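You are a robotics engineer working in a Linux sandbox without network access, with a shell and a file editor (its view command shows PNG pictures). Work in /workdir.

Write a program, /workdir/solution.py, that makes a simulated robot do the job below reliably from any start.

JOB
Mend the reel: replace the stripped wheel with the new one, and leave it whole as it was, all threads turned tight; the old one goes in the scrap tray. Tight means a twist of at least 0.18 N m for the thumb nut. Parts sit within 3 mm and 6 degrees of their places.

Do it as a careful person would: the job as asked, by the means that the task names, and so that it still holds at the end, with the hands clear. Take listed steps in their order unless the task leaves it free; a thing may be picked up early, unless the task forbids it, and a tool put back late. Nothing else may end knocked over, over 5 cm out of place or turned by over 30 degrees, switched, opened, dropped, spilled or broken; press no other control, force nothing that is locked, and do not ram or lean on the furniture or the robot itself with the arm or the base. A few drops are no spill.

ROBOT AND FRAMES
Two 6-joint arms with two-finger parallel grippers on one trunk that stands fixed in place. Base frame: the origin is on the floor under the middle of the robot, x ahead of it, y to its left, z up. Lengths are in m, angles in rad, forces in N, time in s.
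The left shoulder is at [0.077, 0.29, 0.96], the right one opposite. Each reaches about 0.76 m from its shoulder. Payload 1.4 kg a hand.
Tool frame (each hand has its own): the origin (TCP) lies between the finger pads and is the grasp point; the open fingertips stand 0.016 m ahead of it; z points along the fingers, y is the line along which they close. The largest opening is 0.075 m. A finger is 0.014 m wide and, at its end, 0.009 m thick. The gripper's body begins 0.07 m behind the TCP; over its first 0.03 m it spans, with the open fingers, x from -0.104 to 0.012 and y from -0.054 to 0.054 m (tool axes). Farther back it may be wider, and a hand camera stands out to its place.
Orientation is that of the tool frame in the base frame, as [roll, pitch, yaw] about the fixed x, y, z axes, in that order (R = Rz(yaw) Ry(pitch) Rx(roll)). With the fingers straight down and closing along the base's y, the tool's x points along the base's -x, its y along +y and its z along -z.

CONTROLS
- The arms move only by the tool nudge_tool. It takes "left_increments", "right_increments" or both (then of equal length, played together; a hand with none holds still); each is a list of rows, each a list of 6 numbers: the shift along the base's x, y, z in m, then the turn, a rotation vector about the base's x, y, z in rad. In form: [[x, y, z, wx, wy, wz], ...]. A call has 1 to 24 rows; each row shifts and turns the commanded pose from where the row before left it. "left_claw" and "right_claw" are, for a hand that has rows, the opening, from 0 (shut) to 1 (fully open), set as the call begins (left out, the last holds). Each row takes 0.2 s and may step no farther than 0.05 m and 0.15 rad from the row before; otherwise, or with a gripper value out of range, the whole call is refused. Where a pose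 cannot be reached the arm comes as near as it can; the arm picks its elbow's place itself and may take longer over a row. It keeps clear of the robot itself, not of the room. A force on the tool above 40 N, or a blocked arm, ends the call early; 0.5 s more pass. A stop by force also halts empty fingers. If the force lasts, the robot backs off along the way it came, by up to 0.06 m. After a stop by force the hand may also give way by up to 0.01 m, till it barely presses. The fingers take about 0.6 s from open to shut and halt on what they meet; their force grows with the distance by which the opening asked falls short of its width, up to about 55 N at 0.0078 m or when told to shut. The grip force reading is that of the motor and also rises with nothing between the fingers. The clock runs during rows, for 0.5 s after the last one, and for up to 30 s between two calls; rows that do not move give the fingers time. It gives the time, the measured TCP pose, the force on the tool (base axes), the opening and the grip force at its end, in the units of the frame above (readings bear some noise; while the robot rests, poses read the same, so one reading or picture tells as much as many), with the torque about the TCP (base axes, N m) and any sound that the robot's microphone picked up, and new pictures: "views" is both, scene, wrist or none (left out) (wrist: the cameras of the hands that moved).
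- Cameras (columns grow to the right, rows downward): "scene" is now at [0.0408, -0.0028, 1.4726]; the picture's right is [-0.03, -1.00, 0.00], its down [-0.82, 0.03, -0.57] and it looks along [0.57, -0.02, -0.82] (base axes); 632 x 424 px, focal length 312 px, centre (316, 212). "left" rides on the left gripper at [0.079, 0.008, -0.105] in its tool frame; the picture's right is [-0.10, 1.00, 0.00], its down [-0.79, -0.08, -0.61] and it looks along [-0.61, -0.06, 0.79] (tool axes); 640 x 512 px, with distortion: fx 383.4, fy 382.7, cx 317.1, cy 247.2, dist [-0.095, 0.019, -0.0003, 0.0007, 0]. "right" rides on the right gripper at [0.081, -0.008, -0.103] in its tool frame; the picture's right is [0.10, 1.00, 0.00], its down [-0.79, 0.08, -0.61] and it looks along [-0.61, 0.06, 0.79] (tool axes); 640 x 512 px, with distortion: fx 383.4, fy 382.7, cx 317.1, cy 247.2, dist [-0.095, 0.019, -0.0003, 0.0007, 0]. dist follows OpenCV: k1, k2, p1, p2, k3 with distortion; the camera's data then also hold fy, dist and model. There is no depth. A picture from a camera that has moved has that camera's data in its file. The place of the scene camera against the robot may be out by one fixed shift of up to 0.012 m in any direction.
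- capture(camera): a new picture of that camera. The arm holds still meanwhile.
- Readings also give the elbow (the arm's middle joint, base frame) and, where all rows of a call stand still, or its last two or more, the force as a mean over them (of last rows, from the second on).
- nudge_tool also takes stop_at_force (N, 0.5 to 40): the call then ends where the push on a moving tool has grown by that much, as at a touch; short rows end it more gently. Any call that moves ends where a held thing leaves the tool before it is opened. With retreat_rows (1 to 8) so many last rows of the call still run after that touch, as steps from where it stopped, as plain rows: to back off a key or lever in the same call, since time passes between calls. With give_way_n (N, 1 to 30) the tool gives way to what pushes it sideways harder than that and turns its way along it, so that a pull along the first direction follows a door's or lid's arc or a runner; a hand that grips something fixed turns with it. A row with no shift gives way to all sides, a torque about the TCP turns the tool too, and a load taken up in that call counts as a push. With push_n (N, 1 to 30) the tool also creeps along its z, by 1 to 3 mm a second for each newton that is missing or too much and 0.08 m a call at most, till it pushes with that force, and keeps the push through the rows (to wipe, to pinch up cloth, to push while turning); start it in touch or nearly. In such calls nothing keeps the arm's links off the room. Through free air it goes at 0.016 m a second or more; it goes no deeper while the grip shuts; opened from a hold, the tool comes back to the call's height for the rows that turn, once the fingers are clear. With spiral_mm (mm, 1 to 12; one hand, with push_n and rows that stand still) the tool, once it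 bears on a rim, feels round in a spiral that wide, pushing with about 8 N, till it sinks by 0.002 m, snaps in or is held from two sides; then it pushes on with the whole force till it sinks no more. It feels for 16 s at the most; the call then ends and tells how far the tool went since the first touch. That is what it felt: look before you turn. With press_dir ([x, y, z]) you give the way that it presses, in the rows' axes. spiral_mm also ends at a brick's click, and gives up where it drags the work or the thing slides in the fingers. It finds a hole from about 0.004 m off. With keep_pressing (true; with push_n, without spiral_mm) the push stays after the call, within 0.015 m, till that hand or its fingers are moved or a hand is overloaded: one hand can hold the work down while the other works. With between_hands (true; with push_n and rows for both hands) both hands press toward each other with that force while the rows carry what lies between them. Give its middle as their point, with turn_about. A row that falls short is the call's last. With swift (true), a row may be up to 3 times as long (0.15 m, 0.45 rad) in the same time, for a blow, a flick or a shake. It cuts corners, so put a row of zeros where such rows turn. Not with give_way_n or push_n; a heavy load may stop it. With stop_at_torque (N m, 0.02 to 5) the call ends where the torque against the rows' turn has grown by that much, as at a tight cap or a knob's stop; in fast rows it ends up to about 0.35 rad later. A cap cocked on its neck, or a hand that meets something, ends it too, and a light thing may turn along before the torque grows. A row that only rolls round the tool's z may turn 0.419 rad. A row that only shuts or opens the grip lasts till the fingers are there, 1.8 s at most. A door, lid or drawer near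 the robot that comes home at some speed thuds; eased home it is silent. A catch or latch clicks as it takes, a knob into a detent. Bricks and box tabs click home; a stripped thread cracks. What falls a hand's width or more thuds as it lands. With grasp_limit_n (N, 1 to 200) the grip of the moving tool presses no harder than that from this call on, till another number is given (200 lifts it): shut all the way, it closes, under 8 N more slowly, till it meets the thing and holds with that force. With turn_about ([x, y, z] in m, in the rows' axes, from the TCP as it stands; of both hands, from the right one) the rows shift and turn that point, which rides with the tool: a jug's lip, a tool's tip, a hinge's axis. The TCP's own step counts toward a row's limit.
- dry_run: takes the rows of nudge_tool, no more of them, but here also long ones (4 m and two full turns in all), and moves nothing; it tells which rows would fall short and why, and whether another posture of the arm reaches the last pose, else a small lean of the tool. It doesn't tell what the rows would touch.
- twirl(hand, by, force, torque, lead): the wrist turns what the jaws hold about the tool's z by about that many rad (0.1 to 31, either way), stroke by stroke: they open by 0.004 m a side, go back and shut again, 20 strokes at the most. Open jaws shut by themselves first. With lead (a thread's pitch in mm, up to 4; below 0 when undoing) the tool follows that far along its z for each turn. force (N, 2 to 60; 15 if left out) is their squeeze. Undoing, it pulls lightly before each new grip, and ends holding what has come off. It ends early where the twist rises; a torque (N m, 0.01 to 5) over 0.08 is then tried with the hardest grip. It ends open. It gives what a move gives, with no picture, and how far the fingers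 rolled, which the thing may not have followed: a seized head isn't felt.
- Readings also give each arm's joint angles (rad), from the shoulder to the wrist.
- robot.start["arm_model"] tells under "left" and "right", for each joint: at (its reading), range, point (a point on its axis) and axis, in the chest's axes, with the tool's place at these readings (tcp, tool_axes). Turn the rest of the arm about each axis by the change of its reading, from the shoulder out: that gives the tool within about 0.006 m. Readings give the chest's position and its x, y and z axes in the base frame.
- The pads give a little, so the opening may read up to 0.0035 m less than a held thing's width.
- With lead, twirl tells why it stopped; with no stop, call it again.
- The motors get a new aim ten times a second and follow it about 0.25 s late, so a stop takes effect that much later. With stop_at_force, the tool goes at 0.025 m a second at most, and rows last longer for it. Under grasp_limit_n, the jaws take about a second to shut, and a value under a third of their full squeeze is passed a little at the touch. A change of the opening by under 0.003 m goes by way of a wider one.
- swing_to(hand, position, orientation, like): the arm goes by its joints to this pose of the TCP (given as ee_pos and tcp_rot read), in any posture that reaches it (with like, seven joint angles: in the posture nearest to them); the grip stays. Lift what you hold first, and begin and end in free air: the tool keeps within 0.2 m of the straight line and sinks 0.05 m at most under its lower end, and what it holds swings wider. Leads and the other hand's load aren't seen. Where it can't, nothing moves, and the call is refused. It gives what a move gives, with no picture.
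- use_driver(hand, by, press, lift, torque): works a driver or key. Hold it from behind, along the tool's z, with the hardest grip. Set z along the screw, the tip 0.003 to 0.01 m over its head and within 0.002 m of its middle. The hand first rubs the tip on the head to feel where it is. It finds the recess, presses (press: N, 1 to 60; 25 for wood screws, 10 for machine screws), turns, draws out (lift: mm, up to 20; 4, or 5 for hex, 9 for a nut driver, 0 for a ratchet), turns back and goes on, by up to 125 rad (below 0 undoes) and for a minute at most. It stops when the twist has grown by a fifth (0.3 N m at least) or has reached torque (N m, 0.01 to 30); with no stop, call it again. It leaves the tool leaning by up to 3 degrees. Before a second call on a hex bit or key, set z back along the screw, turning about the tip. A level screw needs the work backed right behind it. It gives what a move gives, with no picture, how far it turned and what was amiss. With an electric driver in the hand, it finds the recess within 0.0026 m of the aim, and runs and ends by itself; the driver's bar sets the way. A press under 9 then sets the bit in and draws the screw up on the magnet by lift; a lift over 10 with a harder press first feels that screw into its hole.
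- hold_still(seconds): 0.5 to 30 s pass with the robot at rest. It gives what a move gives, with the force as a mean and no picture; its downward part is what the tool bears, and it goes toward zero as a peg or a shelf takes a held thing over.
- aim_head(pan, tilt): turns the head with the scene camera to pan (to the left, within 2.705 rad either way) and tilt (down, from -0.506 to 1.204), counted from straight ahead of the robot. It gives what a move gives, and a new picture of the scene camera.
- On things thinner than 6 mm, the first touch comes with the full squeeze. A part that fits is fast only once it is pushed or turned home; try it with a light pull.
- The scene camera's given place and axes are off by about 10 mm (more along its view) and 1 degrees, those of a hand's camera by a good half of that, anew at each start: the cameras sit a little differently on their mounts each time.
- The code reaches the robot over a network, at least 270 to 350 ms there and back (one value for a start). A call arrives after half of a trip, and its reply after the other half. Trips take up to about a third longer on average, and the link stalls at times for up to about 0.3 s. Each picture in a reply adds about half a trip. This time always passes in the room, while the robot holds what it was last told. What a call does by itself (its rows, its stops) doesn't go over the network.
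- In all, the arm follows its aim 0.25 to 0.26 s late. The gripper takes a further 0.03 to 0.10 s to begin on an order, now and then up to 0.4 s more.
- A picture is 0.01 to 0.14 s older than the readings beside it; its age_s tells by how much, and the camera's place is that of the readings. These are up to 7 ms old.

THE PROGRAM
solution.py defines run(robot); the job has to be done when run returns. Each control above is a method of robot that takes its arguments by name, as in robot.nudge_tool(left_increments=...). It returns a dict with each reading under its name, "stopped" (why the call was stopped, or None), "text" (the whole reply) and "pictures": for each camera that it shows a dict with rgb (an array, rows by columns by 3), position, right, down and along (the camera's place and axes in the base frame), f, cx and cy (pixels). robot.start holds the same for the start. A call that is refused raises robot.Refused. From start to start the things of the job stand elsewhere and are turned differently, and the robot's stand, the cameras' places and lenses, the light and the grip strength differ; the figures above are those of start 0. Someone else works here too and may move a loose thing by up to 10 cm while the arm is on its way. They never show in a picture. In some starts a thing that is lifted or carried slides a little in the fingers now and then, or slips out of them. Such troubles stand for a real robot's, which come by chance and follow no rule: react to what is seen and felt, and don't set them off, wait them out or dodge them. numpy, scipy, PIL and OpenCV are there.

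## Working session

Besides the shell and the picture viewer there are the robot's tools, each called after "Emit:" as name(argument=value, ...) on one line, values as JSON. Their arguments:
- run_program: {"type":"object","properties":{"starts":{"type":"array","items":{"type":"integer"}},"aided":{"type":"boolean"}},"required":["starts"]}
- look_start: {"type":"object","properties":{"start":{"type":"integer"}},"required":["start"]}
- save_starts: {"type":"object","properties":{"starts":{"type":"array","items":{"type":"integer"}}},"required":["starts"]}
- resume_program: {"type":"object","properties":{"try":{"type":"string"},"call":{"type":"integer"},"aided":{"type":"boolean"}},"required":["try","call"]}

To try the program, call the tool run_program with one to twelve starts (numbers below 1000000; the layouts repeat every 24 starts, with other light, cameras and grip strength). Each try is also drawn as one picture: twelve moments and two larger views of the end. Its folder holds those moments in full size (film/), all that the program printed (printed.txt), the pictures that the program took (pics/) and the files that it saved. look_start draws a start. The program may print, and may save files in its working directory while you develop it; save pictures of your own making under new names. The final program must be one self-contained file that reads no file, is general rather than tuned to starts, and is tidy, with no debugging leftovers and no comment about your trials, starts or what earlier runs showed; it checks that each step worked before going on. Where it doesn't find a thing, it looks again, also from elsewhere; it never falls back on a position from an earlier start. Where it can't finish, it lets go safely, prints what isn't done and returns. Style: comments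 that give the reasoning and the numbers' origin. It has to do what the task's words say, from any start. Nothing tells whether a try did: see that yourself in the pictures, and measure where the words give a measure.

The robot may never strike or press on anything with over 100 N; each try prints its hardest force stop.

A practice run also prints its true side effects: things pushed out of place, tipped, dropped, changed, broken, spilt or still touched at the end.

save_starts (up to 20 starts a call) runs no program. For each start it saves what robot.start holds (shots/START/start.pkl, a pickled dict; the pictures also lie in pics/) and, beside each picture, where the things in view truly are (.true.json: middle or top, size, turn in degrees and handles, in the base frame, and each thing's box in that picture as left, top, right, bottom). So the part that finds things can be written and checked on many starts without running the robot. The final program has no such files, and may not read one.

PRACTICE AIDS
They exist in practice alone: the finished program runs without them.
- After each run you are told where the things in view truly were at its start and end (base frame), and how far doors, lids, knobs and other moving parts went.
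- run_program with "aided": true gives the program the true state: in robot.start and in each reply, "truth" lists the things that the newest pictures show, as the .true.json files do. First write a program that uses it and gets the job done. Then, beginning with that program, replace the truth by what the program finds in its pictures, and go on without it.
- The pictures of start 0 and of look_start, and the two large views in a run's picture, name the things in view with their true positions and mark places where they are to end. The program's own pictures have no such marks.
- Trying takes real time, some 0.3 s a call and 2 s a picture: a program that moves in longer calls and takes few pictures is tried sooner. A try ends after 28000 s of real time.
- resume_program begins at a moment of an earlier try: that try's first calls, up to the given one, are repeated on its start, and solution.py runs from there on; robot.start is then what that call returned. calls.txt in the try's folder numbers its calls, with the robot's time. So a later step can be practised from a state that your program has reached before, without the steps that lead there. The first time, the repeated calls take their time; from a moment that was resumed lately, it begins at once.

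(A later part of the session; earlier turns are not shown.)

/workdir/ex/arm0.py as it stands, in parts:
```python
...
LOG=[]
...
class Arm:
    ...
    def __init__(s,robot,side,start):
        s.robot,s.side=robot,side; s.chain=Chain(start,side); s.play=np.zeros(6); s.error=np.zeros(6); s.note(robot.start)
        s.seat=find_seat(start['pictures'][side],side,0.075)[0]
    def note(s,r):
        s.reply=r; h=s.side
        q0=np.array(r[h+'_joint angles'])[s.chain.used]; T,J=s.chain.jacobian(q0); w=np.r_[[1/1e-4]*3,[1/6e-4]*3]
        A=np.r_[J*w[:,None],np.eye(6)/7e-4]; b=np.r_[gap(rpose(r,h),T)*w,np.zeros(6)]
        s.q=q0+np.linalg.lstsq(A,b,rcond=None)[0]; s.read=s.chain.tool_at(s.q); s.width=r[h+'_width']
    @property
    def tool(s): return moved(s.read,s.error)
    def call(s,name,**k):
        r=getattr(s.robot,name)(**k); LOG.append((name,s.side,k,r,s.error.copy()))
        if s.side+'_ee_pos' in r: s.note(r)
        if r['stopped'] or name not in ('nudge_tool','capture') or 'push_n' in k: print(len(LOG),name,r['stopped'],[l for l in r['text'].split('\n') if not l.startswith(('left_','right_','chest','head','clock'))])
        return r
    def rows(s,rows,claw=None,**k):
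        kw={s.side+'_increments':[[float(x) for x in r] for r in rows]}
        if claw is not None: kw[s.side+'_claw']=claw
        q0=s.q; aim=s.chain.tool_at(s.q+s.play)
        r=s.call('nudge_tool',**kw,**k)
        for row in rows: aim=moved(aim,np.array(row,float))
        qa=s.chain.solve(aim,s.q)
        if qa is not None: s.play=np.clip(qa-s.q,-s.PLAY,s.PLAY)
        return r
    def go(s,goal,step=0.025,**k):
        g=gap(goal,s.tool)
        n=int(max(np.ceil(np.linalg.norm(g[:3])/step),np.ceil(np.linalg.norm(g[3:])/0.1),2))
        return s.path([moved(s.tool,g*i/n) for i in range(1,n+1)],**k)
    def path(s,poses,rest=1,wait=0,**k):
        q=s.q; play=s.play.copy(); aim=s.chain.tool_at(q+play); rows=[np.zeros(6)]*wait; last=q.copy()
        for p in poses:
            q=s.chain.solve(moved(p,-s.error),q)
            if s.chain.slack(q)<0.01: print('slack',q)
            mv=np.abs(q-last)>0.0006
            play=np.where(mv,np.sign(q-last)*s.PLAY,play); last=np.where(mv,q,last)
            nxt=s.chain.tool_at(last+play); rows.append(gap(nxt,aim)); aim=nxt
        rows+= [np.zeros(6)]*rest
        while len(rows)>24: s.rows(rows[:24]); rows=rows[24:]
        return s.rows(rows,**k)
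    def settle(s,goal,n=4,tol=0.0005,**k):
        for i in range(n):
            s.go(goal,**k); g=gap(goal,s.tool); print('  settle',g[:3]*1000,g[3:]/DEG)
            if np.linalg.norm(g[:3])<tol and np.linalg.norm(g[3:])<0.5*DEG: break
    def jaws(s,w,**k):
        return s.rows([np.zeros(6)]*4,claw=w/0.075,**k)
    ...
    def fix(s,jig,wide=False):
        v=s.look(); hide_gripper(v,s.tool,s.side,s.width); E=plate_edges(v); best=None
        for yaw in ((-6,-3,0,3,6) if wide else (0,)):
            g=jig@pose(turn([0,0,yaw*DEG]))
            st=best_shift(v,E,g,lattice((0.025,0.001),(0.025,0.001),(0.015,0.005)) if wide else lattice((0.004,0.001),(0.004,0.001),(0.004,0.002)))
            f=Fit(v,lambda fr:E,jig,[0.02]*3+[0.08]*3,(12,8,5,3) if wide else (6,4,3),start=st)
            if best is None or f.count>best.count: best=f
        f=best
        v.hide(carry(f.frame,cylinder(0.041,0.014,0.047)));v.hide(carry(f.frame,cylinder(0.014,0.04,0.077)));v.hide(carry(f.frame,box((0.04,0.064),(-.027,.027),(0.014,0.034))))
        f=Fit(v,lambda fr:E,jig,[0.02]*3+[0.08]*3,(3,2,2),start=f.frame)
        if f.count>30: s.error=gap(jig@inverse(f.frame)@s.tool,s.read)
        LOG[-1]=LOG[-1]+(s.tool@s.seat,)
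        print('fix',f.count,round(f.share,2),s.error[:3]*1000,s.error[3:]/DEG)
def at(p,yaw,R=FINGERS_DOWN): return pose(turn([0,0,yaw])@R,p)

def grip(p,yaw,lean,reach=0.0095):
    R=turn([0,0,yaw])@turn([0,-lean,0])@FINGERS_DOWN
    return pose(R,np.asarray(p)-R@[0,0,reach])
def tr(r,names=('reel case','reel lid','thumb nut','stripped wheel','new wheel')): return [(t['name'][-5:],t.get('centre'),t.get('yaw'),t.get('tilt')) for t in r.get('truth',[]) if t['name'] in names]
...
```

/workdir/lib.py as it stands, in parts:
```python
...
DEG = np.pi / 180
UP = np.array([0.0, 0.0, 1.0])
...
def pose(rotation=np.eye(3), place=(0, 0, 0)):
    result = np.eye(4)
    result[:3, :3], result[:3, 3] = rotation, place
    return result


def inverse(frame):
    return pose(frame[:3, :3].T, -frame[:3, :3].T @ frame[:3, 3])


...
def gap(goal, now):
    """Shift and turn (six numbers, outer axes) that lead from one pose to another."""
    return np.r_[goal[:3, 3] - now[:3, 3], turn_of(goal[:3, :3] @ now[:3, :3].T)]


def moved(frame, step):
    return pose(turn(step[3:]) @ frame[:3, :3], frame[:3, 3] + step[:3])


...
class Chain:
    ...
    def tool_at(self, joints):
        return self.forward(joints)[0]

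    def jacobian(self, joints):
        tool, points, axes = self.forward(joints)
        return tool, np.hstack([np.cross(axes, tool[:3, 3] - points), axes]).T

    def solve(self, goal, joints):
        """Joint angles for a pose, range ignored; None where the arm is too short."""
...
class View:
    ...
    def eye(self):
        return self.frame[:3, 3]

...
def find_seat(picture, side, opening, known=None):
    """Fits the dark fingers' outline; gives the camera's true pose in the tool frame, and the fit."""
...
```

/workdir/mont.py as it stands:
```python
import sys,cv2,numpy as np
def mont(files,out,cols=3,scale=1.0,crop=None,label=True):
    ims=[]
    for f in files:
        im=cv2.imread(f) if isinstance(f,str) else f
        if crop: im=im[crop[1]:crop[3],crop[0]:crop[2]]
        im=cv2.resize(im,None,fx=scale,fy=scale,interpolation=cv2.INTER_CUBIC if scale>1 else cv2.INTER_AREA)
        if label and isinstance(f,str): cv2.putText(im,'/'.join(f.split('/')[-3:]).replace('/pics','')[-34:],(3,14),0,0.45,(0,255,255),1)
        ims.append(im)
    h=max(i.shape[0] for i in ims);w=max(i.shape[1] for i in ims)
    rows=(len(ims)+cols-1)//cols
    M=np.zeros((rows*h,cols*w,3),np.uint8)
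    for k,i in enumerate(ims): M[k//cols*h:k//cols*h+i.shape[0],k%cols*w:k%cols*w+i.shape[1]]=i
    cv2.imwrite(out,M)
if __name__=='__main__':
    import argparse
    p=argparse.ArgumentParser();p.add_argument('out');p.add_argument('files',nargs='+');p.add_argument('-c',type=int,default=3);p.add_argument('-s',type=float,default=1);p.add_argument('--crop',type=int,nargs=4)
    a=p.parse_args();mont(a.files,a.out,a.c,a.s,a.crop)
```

View /workdir/v/a.png

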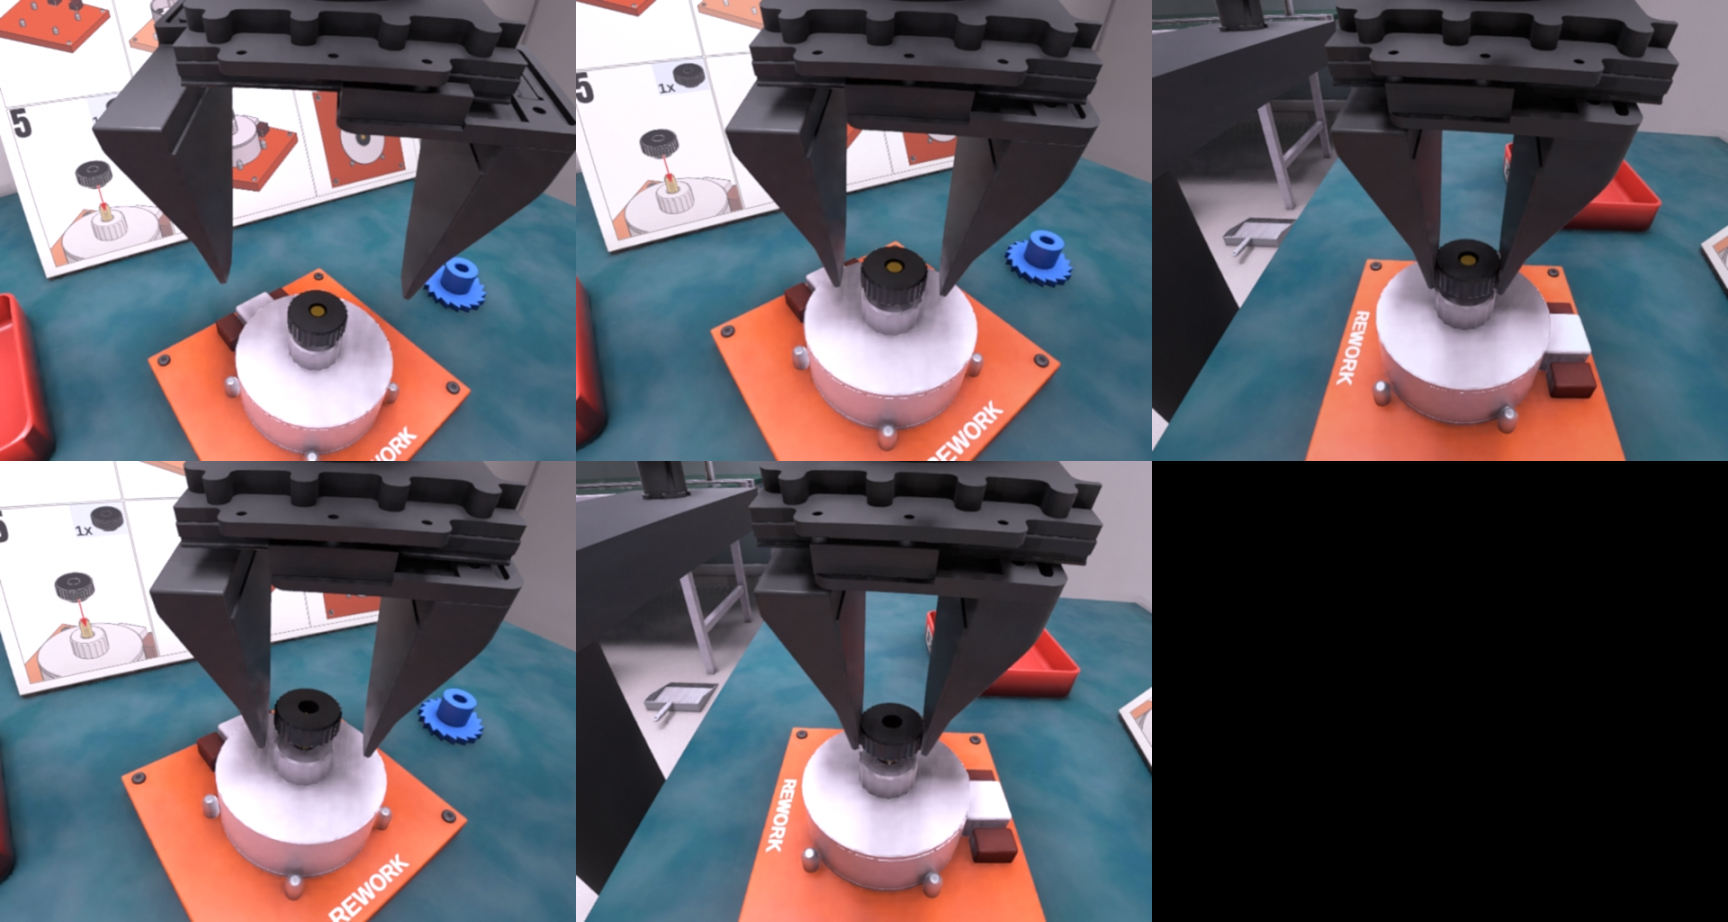

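```bash
cd /workdir && python - <<'E'
s=open('ex/arm0.py').read()
s=s.replace("s.seat=find_seat(start['pictures'][side],side,0.075)[0]","s.seat=find_seat(start['pictures'][side],side,0.075)[0]; s.off=np.zeros(6); s.fixes=[]; s.res=np.zeros(6)")
s=s.replace('''    @property
    def tool(s): return moved(s.read,s.error)
''','''    @property
    def tool(s): return moved(s.chain.tool_at(s.q+s.off),s.res)
    def joints_for(s,p,q): return s.chain.solve(moved(p,-s.res),q+s.off)-s.off
    def learn(s,true):
        s.fixes.append((s.q,true)); x=np.zeros(9); W=np.r_[[1/0.0007]*3,[1/0.002]*3]; P=np.r_[np.array([.5,.7,.7,2,2,3])*DEG,[.008]*3]
        for it in range(3):
            A=[np.diag(1/P)];b=[-x/P]
            for q,t in s.fixes[-12:]:
                T,J=s.chain.jacobian(q+x[:6]); e=gap(t,T); e[:3]-=x[6:]
                A.append(np.c_[J,np.eye(6)[:,:3]]*W[:,None]); b.append(e*W)
            x=x+np.linalg.lstsq(np.vstack(A),np.concatenate(b),rcond=None)[0]
        s.off=x[:6]; s.res=gap(true,s.chain.tool_at(s.q+s.off)); s.error=gap(true,s.read); s.x=x
''')
s=s.replace("q=s.chain.solve(moved(p,-s.error),q)","q=s.joints_for(p,q)")
s=s.replace("if f.count>30: s.error=gap(jig@inverse(f.frame)@s.tool,s.read)","if f.count>30: s.learn(jig@inverse(f.frame)@s.tool)")
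s=s.replace("s.error[:3]*1000,s.error[3:]/DEG)\n","s.res[:3]*1000,s.res[3:]/DEG,s.off/DEG)\n")
s+='''
def old_start(n): return pickle.load(open(f'/workdir/shots/{n}/start.pkl','rb'))
'''
open('ex/arm0.py','w').write(s)
E
cat > ex/e1.py <<'E'
def job(robot):
    st=old_start(5)
    c=np.array([.39,-.17,0])
    jig=pose(place=[c[0],c[1],.74])
    h='right'; sg=-1
    a=Arm(robot,h,st); az=np.arctan2(c[1]-sg*0.3,c[0]-0.06); L=15*DEG; y0=az-65*DEG; y1=az+65*DEG
    a.fix(jig,True)
    z=0.817
    for k in range(26):
        a.settle(grip(c+z*UP,y0,L),1); a.fix(jig); 
        a.settle(grip(c+z*UP,y0,L),2,tol=0.001)
        r=a.jaws(0,grasp_limit_n=30); t0=r[h+'_ft_torque']
        r=a.path([grip(c+z*UP,y,L) for y in np.linspace(y0,y1,22)[1:]],rest=2)
        g=gap(grip(c+z*UP,y1,L),a.tool); print('turned',g[:3]*1000,g[3:]/DEG,a.width,r[h+'_finger_force'],r[h+'_force'],t0,r[h+'_ft_torque'])
        a.go(grip(c+(z+0.005)*UP,y1,L))
        a.fix(jig); T=tr(LOG[-1][3]); print(k,T); 
        zz={t[0]:t[1][2] for t in T}
        if zz['b nut']-zz[' case']>0.8095-0.785+(12+k+1)*130/360*0.00125+0.002: break
        z=0.8115+(12+k+1)*130/360*0.00125
        a.go(grip(c+z*UP,y1,L))
        a.jaws(0.042,grasp_limit_n=200)
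        a.path([grip(c+z*UP,y,L) for y in np.linspace(y1,y0,22)[1:]])
    a.go(grip(c+0.835*UP,y1,L)); a.fix(jig)
    a.go(grip(c+0.85*UP,y1,L)); a.fix(jig)
E
cat lib.py ex/arm0.py ex/e1.py > solution.py
```

```text
(no output)
```

Emit:
resume_program(try="010_start5", call=115, aided=true)

```text
start 5: the program ran to its end; ended at 555 s after 132 calls; force stops 0; side effects: reel nut is still touched; picture: runs/011_start5/film.png
truly, at the start (base frame, m): reel case middle [0.401, -0.17, 0.785], turned -90.0 degrees; new wheel middle [0.386, -0.32, 0.752], turned 152.0 degrees; reel lid middle [0.39, -0.17, 0.79], turned -90.0 degrees; thumb nut middle [0.39, -0.17, 0.809], turned -90.0 degrees; scrap tray top [0.5, 0.02, 0.744], turned -90.0 degrees; scrap tray middle [0.5, 0.02, 0.755], turned -90.0 degrees; leaflet middle [0.651, -0.281, 0.873], turned -100.0 degrees
truly, at the end (base frame, m): reel case middle [0.395, -0.159, 0.792], turned -27.0 degrees; new wheel middle [0.386, -0.32, 0.752], turned 152.0 degrees; reel lid middle [0.389, -0.169, 0.796], turned 11.0 degrees; thumb nut middle [0.389, -0.171, 0.853], turned 152.0 degrees; scrap tray top [0.5, 0.02, 0.744], turned -90.0 degrees; scrap tray middle [0.5, 0.02, 0.755], turned -90.0 degrees; leaflet middle [0.651, -0.281, 0.873], turned -100.0 degrees
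1  0.11 -0.21]
  settle [-1.5  -1.42 -1.59] [ 0.02  0.15 -0.24]
turned [-4.24  1.16 -4.97] [0.   1.01 0.33] 0.0262 30.3 [-3.9, -1.1, 3.5] [0.04, -0.02, -0.01] [-0.1, -0.11, -0.04]
fix 45 0.73 [-4.65  1.09  2.09] [-0.15 -0.4   0.04] [-0.09 -0.02 -0.07 -1.04 -0.21 -2.78]
8 [(' case', [0.405, -0.167, 0.796], -47.0, 4), ('wheel', [0.386, -0.32, 0.752], 152.0, 0), ('l lid', [0.397, -0.175, 0.801], -3.0, 4), ('b nut', [0.395, -0.174, 0.829], 109.0, 5)]
  settle [-0.43  0.69 -0.5 ] [-0.02  0.04  0.08]
fix 60 0.77 [-5.55  0.92  1.97] [ 0.09 -0.05  0.17] [ 0.1   0.03  0.03 -1.25 -0.24 -2.61]
  settle [ 1.13 -1.08  0.5 ] [ 0.05 -0.15 -0.09]
  settle [-1.11  0.14 -0.46] [0.19 0.31 0.  ]
turned [ 0.38 -0.06 -1.33] [-0.21 -0.39  0.42] 0.0258 29.2 [-2.0, -0.1, 2.4] [-0.01, 0.0, -0.06] [-0.02, -0.07, -0.03]
fix 51 0.82 [-4.63 -0.16  1.51] [-0.23  0.32  0.03] [-0.03 -0.03 -0.09 -1.12 -0.25 -2.73]
9 [(' case', [0.402, -0.168, 0.793], -35.0, 12), ('wheel', [0.386, -0.32, 0.752], 152.0, 0), ('l lid', [0.394, -0.176, 0.798], 8.0, 12), ('b nut', [0.391, -0.176, 0.828], -112.0, 10)]
  settle [-1.58  0.54 -0.26] [ 0.28 -0.31  0.07]
fix 60 0.77 [-5.98  0.54  1.17] [0.14 0.03 0.08] [-0.01 -0.02 -0.12 -1.09 -0.24 -2.73]
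  settle [-1.22  0.14  0.02] [-0.04  0.25  0.21]
  settle [ 0.25 -0.67 -0.16] [ 0.    0.03 -0.11]
turned [-0.82  2.95 -0.8 ] [ 0.52 -0.44  0.56] 0.0262 29.5 [-3.4, -1.2, 0.5] [0.02, -0.03, 0.02] [-0.02, -0.07, -0.06]
fix 56 0.88 [-4.16 -1.31  1.58] [-0.23  0.11 -0.07] [ 0.06  0.04 -0.12 -1.14 -0.21 -2.65]
10 [(' case', [0.403, -0.163, 0.793], -34.0, 12), ('wheel', [0.386, -0.32, 0.752], 152.0, 0), ('l lid', [0.395, -0.171, 0.798], 5.0, 12), ('b nut', [0.392, -0.17, 0.826], 12.0, 12)]
  settle [-1.79 -2.25 -1.74] [ 0.67  0.52 -0.05]
fix 60 0.87 [-6.31  0.72  1.65] [0.11 0.05 0.19] [ 0.09  0.08 -0.19 -1.11 -0.21 -2.65]
  settle [0.33 0.36 0.91] [-0.16 -0.26  0.2 ]
  settle [ 0.22 -1.17  0.81] [-0.22 -0.08  0.02]
turned [-4.47  3.36 -3.97] [0.94 1.13 0.48] 0.0262 29.0 [-2.8, -0.6, 2.2] [-0.02, 0.01, -0.02] [-0.16, -0.1, -0.05]
fix 60 0.95 [-4.81 -1.51  1.72] [-0.16 -0.15 -0.13] [ 0.11  0.08 -0.17 -1.11 -0.22 -2.63]
11 [(' case', [0.395, -0.159, 0.792], -27.0, 9), ('wheel', [0.386, -0.32, 0.752], 152.0, 0), ('l lid', [0.389, -0.169, 0.796], 11.0, 9), ('b nut', [0.391, -0.17, 0.83], 152.0, 9)]
fix 59 0.92 [-4.63 -1.45  1.75] [-0.14 -0.02 -0.12] [ 0.1   0.09 -0.16 -1.13 -0.19 -2.63]
fix 59 0.91 [-4.87 -1.39  1.92] [-0.07 -0.03 -0.25] [ 0.1   0.11 -0.14 -1.17 -0.17 -2.62]
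```

```bash
cd /workdir && cat runs/011_start5/printed.txt | sed -e "s/('wheel', \[0.386, -0.32, 0.752\], 152.0, 0), //" | grep -v settle | cut -c1-200 | head -70; python - <<'E'
import cv2,glob
from mont import mont
fs=sorted(glob.glob('runs/011_start5/pics/*right.png')); print(len(fs))
mont([cv2.rotate(cv2.imread(f),cv2.ROTATE_180)[150:,120:520] for f in fs[-26::2]+fs[-2:]],'v/a.png',5,0.9)
E
```

```text
fix 49 0.7 [ 0.92 17.48 -3.9 ] [-0.02 -0.    0.  ] [ 0.42  0.37  0.07  0.71  3.92 -2.26]
fix 48 0.69 [-1.03 24.75 -1.1 ] [-0.46 -0.11  0.24] [-0.08  0.47  0.15  0.32  4.33 -3.1 ]
turned [ 3.55 -5.14 -3.65] [-1.38 -0.77  0.21] 0.0265 30.9 [-3.0, 0.4, 2.7] [-0.01, 0.0, -0.02] [0.0, 0.11, -0.04]
fix 31 0.5 [-0.73 12.78  8.15] [0.9  0.33 1.14] [ 0.63  1.24 -0.42  0.19  3.84 -2.88]
0 [(' case', [0.399, -0.172, 0.789], -88.0, 5), ('l lid', [0.388, -0.173, 0.794], -88.0, 5), ('b nut', [0.386, -0.175, 0.819], 153.0, 5)]
fix 49 0.69 [-1.18 16.59  1.03] [-0.28  0.03 -0.54] [ 0.45  1.2  -0.53  0.38  3.93 -2.89]
turned [ 2.4  -1.13 -2.47] [-0.4   0.21  0.1 ] 0.0258 30.6 [-4.3, 0.9, 0.9] [-0.01, -0.09, 0.0] [-0.03, 0.0, -0.07]
fix 36 0.55 [-9.29  3.51  5.78] [ 3.76 -0.44 -0.02] [-0.71  1.38 -1.4   0.52  2.97 -4.02]
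1 [(' case', [0.4, -0.171, 0.787], -88.0, 3), ('l lid', [0.388, -0.172, 0.792], -88.0, 3), ('b nut', [0.387, -0.172, 0.817], -77.0, 3)]
fix 25 0.29 [-9.29  3.51  5.78] [ 3.76 -0.44 -0.02] [-0.71  1.38 -1.4   0.52  2.97 -4.02]
turned [-6.    4.97 -2.27] [0.96 0.15 0.5 ] 0.0258 28.9 [-4.3, -0.9, 1.7] [0.02, 0.01, -0.04] [-0.1, -0.14, -0.09]
fix 46 0.74 [-8.49 14.47  0.84] [ 2.66 -0.18 -0.28] [-1.23  0.65 -1.25  0.88  2.45 -4.46]
2 [(' case', [0.404, -0.148, 0.797], -39.0, 10), ('l lid', [0.396, -0.157, 0.801], 5.0, 11), ('b nut', [0.395, -0.161, 0.826], 42.0, 10)]
fix 49 0.69 [-6.63 14.06 -0.3 ] [ 2.3  -0.18 -0.3 ] [-0.81  0.57 -1.15  0.69  2.15 -3.93]
turned [-1.97 -1.24  0.42] [-0.78  0.56  0.11] 0.0274 31.2 [-3.4, -0.5, 1.1] [-0.01, -0.03, -0.05] [0.04, -0.08, -0.04]
fix 37 0.6 [-6.01 14.62  0.04] [ 2.02  0.64 -0.01] [-0.95  0.43 -1.21  0.87  1.83 -4.04]
3 [(' case', [0.374, -0.169, 0.798], 87.0, 11), ('l lid', [0.386, -0.17, 0.802], 132.0, 11), ('b nut', [0.389, -0.173, 0.827], 176.0, 11)]
fix 58 0.75 [-6.08  8.73  1.31] [ 2.52 -0.46 -0.15] [-0.48  0.49 -0.97  0.41  1.61 -3.5 ]
turned [-1.81 -2.91 -0.73] [-0.99 -0.44  0.28] 0.0261 30.1 [-2.5, 1.2, 0.1] [0.07, -0.02, 0.0] [0.01, -0.03, -0.05]
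fix 61 0.98 [-7.27 10.26 -0.56] [ 1.99 -0.17 -0.11] [-0.77  0.24 -1.05  0.63  1.38 -3.77]
4 [(' case', [0.387, -0.18, 0.793], 166.0, 9), ('l lid', [0.391, -0.168, 0.797], -150.0, 9), ('b nut', [0.391, -0.164, 0.822], -53.0, 9)]
fix 56 0.84 [-6.02  7.68 -1.14] [ 1.95 -0.46 -0.19] [-0.47  0.14 -0.95  0.52  1.25 -3.42]
turned [-0.87  7.31 -6.51] [2.01 1.01 0.76] 0.0259 31.6 [-2.3, -1.0, 5.8] [-0.03, 0.05, 0.0] [-0.3, -0.08, -0.06]
fix 64 0.98 [-6.17  7.1  -1.45] [ 1.28 -0.38 -0.22] [-0.67 -0.05 -1.04  0.72  1.14 -3.6 ]
5 [(' case', [0.398, -0.185, 0.797], -143.0, 2), ('l lid', [0.391, -0.176, 0.803], -99.0, 2), ('b nut', [0.391, -0.177, 0.829], 73.0, 2)]
fix 63 0.88 [-3.88  6.52 -6.02] [ 1.52 -0.27  0.02] [-0.25 -0.96 -0.7   1.1   0.81 -3.16]
turned [ 0.57  0.52 -2.51] [-0.31 -0.05  0.86] 0.027 29.4 [-4.2, -0.4, 1.3] [0.02, -0.03, 0.0] [-0.08, -0.05, -0.07]
fix 63 0.98 [-4.7   1.66 -3.02] [ 0.79 -0.19 -0.14] [ 0.07 -0.29 -0.93  0.48  0.43 -2.77]
6 [(' case', [0.404, -0.177, 0.794], -86.0, 7), ('l lid', [0.392, -0.178, 0.798], -42.0, 7), ('b nut', [0.39, -0.175, 0.825], -160.0, 7)]
fix 61 0.86 [-8.05  4.   -5.04] [ 0.71 -0.18  0.06] [-0.6  -0.24 -1.37  0.68  0.1  -3.31]
turned [-1.45  2.59 -5.01] [ 0.49 -0.09  0.61] 0.0263 30.8 [-4.7, -0.7, 1.8] [0.01, -0.02, -0.03] [-0.11, -0.1, -0.04]
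fix 47 0.73 [-7.12 -1.49  2.32] [-0.09 -0.05 -0.13] [-0.1   0.61 -0.89 -0.84 -0.2  -2.77]
7 [(' case', [0.404, -0.167, 0.794], -52.0, 8), ('l lid', [0.395, -0.173, 0.799], -7.0, 8), ('b nut', [0.392, -0.172, 0.826], -25.0, 2)]
fix 61 0.86 [-5.25  1.57  1.82] [ 0.2  -0.11  0.27] [-0.04 -0.04 -0.01 -1.07 -0.2  -2.72]
turned [-4.24  1.16 -4.97] [0.   1.01 0.33] 0.0262 30.3 [-3.9, -1.1, 3.5] [0.04, -0.02, -0.01] [-0.1, -0.11, -0.04]
fix 45 0.73 [-4.65  1.09  2.09] [-0.15 -0.4   0.04] [-0.09 -0.02 -0.07 -1.04 -0.21 -2.78]
8 [(' case', [0.405, -0.167, 0.796], -47.0, 4), ('l lid', [0.397, -0.175, 0.801], -3.0, 4), ('b nut', [0.395, -0.174, 0.829], 109.0, 5)]
fix 60 0.77 [-5.55  0.92  1.97] [ 0.09 -0.05  0.17] [ 0.1   0.03  0.03 -1.25 -0.24 -2.61]
turned [ 0.38 -0.06 -1.33] [-0.21 -0.39  0.42] 0.0258 29.2 [-2.0, -0.1, 2.4] [-0.01, 0.0, -0.06] [-0.02, -0.07, -0.03]
fix 51 0.82 [-4.63 -0.16  1.51] [-0.23  0.32  0.03] [-0.03 -0.03 -0.09 -1.12 -0.25 -2.73]
9 [(' case', [0.402, -0.168, 0.793], -35.0, 12), ('l lid', [0.394, -0.176, 0.798], 8.0, 12), ('b nut', [0.391, -0.176, 0.828], -112.0, 10)]
fix 60 0.77 [-5.98  0.54  1.17] [0.14 0.03 0.08] [-0.01 -0.02 -0.12 -1.09 -0.24 -2.73]
turned [-0.82  2.95 -0.8 ] [ 0.52 -0.44  0.56] 0.0262 29.5 [-3.4, -1.2, 0.5] [0.02, -0.03, 0.02] [-0.02, -0.07, -0.06]
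fix 56 0.88 [-4.16 -1.31  1.58] [-0.23  0.11 -0.07] [ 0.06  0.04 -0.12 -1.14 -0.21 -2.65]
10 [(' case', [0.403, -0.163, 0.793], -34.0, 12), ('l lid', [0.395, -0.171, 0.798], 5.0, 12), ('b nut', [0.392, -0.17, 0.826], 12.0, 12)]
fix 60 0.87 [-6.31  0.72  1.65] [0.11 0.05 0.19] [ 0.09  0.08 -0.19 -1.11 -0.21 -2.65]
turned [-4.47  3.36 -3.97] [0.94 1.13 0.48] 0.0262 29.0 [-2.8, -0.6, 2.2] [-0.02, 0.01, -0.02] [-0.16, -0.1, -0.05]
fix 60 0.95 [-4.81 -1.51  1.72] [-0.16 -0.15 -0.13] [ 0.11  0.08 -0.17 -1.11 -0.22 -2.63]
11 [(' case', [0.395, -0.159, 0.792], -27.0, 9), ('l lid', [0.389, -0.169, 0.796], 11.0, 9), ('b nut', [0.391, -0.17, 0.83], 152.0, 9)]
fix 59 0.92 [-4.63 -1.45  1.75] [-0.14 -0.02 -0.12] [ 0.1   0.09 -0.16 -1.13 -0.19 -2.63]
fix 59 0.91 [-4.87 -1.39  1.92] [-0.07 -0.03 -0.25] [ 0.1   0.11 -0.14 -1.17 -0.17 -2.62]
27
```

View /workdir/v/a.png

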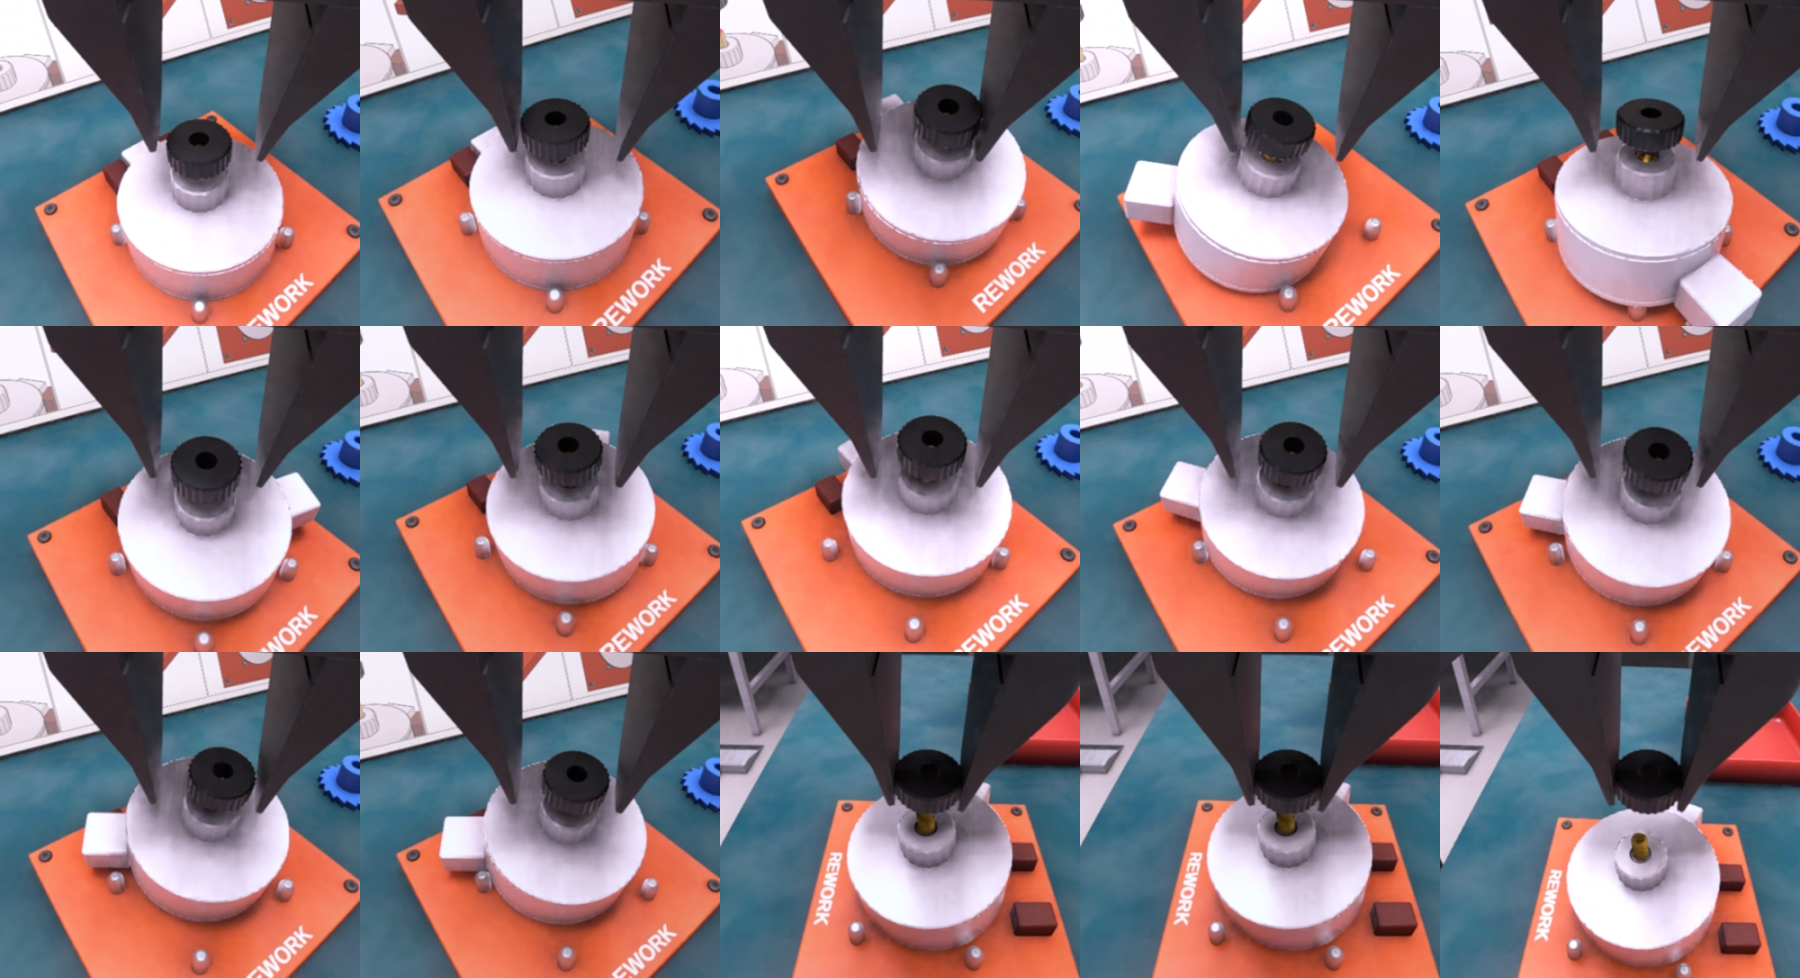

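```bash
cd /workdir && cat >> ex/arm0.py <<'E'
def preload(a,path,last=6):
    st,L=pickle.load(open(path,'rb')); keep=(a.reply,)
    for e in [e for e in L if e[0]=='capture' and len(e)>6 and e[1]==a.side][-last:]:
        a.note(e[5]); a.learn(e[6]@inverse(a.seat))
    a.note(keep[0])
E
cat > ex/e1.py <<'E'
def job(robot):
    st=old_start(5)
    c=np.array([.39,-.17,0])
    jig=pose(place=[c[0],c[1],.74])
    h='right'; sg=-1
    a=Arm(robot,h,st); az=np.arctan2(c[1]-sg*0.3,c[0]-0.06); L=15*DEG; y0=az-65*DEG; y1=az+65*DEG
    preload(a,'/workdir/runs/010_start5/log.pkl')
    a.fix(jig)
    z=0.817
    for k in range(7):
        a.settle(grip(c+z*UP,y0,L),1); a.fix(jig); print(k,tr(LOG[-1][3]))
        a.settle(grip(c+z*UP,y0,L),2,tol=0.001)
        r=a.jaws(0,grasp_limit_n=30); t0=r[h+'_ft_torque']
        r=a.path([grip(c+z*UP,y,L) for y in np.linspace(y0,y1,22)[1:]],rest=2)
        g=gap(grip(c+z*UP,y1,L),a.tool); print('turned',g[:3]*1000,g[3:]/DEG,a.width,r[h+'_finger_force'],r[h+'_force'],t0,r[h+'_ft_torque'])
        a.go(grip(c+(z+0.004)*UP,y1,L))
        a.fix(jig); T=tr(LOG[-1][3]); print(k,T); 
        zz={t[0]:t[1][2] for t in T}
        if zz['b nut']-zz[' case']>0.8095-0.785+(12+k+1)*130/360*0.00125+0.002: break
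        z=0.8115+(12+k+1)*130/360*0.00125
        a.go(grip(c+z*UP,y1,L))
        a.jaws(0.042,grasp_limit_n=200)
        a.path([grip(c+z*UP,y,L) for y in np.linspace(y1,y0,22)[1:]])
    a.go(grip(c+0.835*UP,y1,L)); a.fix(jig)
    a.go(grip(c+0.85*UP,y1,L)); a.fix(jig)
    # park nut
    p=c+[-0.02,0.115,0]; y=az
    a.go(grip(c+0.85*UP,y,L)); a.fix(jig)
    a.go(grip(p+0.85*UP,y,L)); a.fix(jig)
    a.go(grip(p+0.78*UP,y,L)); a.fix(jig)
    a.settle(grip(p+0.756*UP,y,L),2); a.fix(jig);print(tr(LOG[-1][3]))
    a.go(grip(p+0.747*UP,y,L)); a.fix(jig);print(tr(LOG[-1][3]))
    a.jaws(0.042,grasp_limit_n=200); a.go(grip(p+0.78*UP,y,L)); a.fix(jig);print(tr(LOG[-1][3]))
    a.go(grip(p+0.85*UP,y,L)); a.go(grip(c+0.84*UP,y,L)); a.fix(jig)
    a.settle(grip(c+0.82*UP,y,L),2); a.fix(jig)
    a.settle(grip(c+0.797*UP,y,L),3); a.fix(jig)
    a.jaws(0,grasp_limit_n=30); a.fix(jig); print(a.width)
    for z in (0.805,0.815,0.825,0.835,0.85,0.865):
        a.go(grip(c+z*UP,y,L),step=0.005); a.fix(jig); print(tr(LOG[-1][3]))
    p=c+[-0.06,-0.125,0]
    p=c+[0.12,-0.1,0]
    a.go(grip(p+0.865*UP,y,L)); a.fix(jig)
    a.go(grip(p+0.79*UP,y,L)); a.fix(jig)
    a.settle(grip(p+0.765*UP,y,L),2); a.fix(jig);print(tr(LOG[-1][3]))
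    a.go(grip(p+0.755*UP,y,L)); a.fix(jig);print(tr(LOG[-1][3]))
    a.jaws(0.042,grasp_limit_n=200); a.go(grip(p+0.79*UP,y,L)); a.fix(jig);print(tr(LOG[-1][3]))
    a.go(grip(p+0.85*UP,y,L),claw=1); a.go(grip(c+0.84*UP,y,L)); a.fix(jig);print(tr(LOG[-1][3]))
    for yy in (y0,az,y1):
        for LL in (15*DEG,0,-15*DEG):
            a.go(grip(c+0.83*UP,yy,LL)); a.fix(jig)
E
cat lib.py ex/arm0.py ex/e1.py > solution.py
```

```text
(no output)
```

Emit:
resume_program(try="010_start5", call=115, aided=true)

```text
start 5: the program ran to its end; ended at 541 s after 150 calls; force stops 0; side effects: none; picture: runs/012_start5/film.png
truly, at the start (base frame, m): reel case middle [0.401, -0.17, 0.785], turned -90.0 degrees; new wheel middle [0.386, -0.32, 0.752], turned 152.0 degrees; reel lid middle [0.39, -0.17, 0.79], turned -90.0 degrees; thumb nut middle [0.39, -0.17, 0.809], turned -90.0 degrees; scrap tray top [0.5, 0.02, 0.744], turned -90.0 degrees; scrap tray middle [0.5, 0.02, 0.755], turned -90.0 degrees; leaflet middle [0.651, -0.281, 0.873], turned -100.0 degrees
truly, at the end (base frame, m): reel case middle [0.4, -0.17, 0.785], turned -90.0 degrees; new wheel middle [0.386, -0.32, 0.752], turned 152.0 degrees; reel lid middle [0.508, -0.274, 0.751], turned -86.0 degrees; thumb nut middle [0.509, -0.275, 0.77], turned -144.0 degrees; stripped wheel middle [0.389, -0.17, 0.77], turned -89.0 degrees; scrap tray top [0.5, 0.02, 0.744], turned -90.0 degrees; scrap tray middle [0.5, 0.02, 0.755], turned -90.0 degrees; leaflet middle [0.651, -0.281, 0.873], turned -100.0 degrees
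18] [ 0.23  0.12 -0.05] [-0.33  0.31 -0.36 -1.11 -0.44 -3.13]
[(' case', [0.4, -0.17, 0.785], -90.0, 0), ('wheel', [0.386, -0.32, 0.752], 152.0, 0), ('l lid', [0.393, -0.168, 0.862], -87.0, 0), ('b nut', [0.393, -0.169, 0.888], -151.0, 0), ('wheel', [0.389, -0.17, 0.77], -89.0, 0)]
fix 43 1.0 [ 2.42 -2.35 -7.54] [-2.73  0.25 -0.63] [ 1.13 -2.78  0.14  1.52  0.18 -1.72]
fix 30 0.88 [ 2.42 -2.35 -7.54] [-2.73  0.25 -0.63] [ 1.13 -2.78  0.14  1.52  0.18 -1.72]
  settle [-0.06 -0.36 -2.9 ] [-0.06  0.11 -0.09]
  settle [-0.2  -0.63 -2.81] [0.02 0.13 0.07]
fix 12 0.43 [ 2.42 -2.35 -7.54] [-2.73  0.25 -0.63] [ 1.13 -2.78  0.14  1.52  0.18 -1.72]
[(' case', [0.4, -0.17, 0.785], -90.0, 0), ('wheel', [0.386, -0.32, 0.752], 152.0, 0), ('l lid', [0.507, -0.274, 0.753], -86.0, 2), ('b nut', [0.507, -0.275, 0.779], -150.0, 4)]
fix 10 0.33 [ 2.42 -2.35 -7.54] [-2.73  0.25 -0.63] [ 1.13 -2.78  0.14  1.52  0.18 -1.72]
[(' case', [0.4, -0.17, 0.785], -90.0, 0), ('wheel', [0.386, -0.32, 0.752], 152.0, 0), ('l lid', [0.507, -0.273, 0.752], -86.0, 2), ('b nut', [0.507, -0.275, 0.779], -150.0, 4)]
fix 14 0.48 [ 2.42 -2.35 -7.54] [-2.73  0.25 -0.63] [ 1.13 -2.78  0.14  1.52  0.18 -1.72]
[(' case', [0.4, -0.17, 0.785], -90.0, 0), ('wheel', [0.386, -0.32, 0.752], 152.0, 0), ('l lid', [0.508, -0.274, 0.751], -86.0, 0), ('b nut', [0.509, -0.275, 0.77], -144.0, 0)]
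fix 84 0.97 [  7.26  -2.92 -13.06] [0.24 0.1  0.03] [ 0.96 -3.47  0.95  1.43  0.04 -1.86]
[(' case', [0.4, -0.17, 0.785], -90.0, 0), ('wheel', [0.386, -0.32, 0.752], 152.0, 0), ('l lid', [0.508, -0.274, 0.751], -86.0, 0), ('b nut', [0.509, -0.275, 0.77], -144.0, 0), ('wheel', [0.389, -0.17, 0.77], -89.0, 0)]
fix 84 0.94 [  6.12   0.7  -13.82] [ 0.38  0.14 -0.12] [ 0.55 -3.64  1.25  1.29 -0.09 -2.22]
fix 97 0.96 [  6.12   1.89 -14.14] [ 0.25 -0.21  0.06] [ 0.41 -3.52  1.34  1.06 -0.11 -2.36]
fix 107 0.94 [  4.59   1.86 -13.36] [ 0.22 -0.32 -0.06] [ 0.14 -2.91  1.1   0.66 -0.16 -2.64]
fix 89 0.95 [  3.98   1.7  -10.68] [ 0.26  0.21 -0.1 ] [ 0.14 -2.95  0.95  0.85 -0.17 -2.63]
fix 94 0.97 [  3.74   2.45 -12.89] [ 0.34 -0.07 -0.16] [-0.02 -2.79  0.85  0.77 -0.21 -2.78]
fix 101 0.94 [  0.84   3.42 -10.26] [ 0.18 -0.33 -0.24] [-0.15 -1.89  0.7  -0.02 -0.23 -2.89]
fix 60 0.98 [-0.74  3.82 -6.5 ] [-0.08 -0.01  0.08] [-0.18 -1.9   0.62  0.06 -0.21 -2.91]
fix 74 0.94 [-0.25  3.9  -7.79] [ 0.25  0.   -0.07] [-0.29 -1.94  0.62  0.08 -0.2  -3.  ]
fix 99 0.96 [-0.84  5.53 -8.58] [ 0.36  0.04 -0.19] [-0.49 -1.81  0.69 -0.13 -0.21 -3.16]
```

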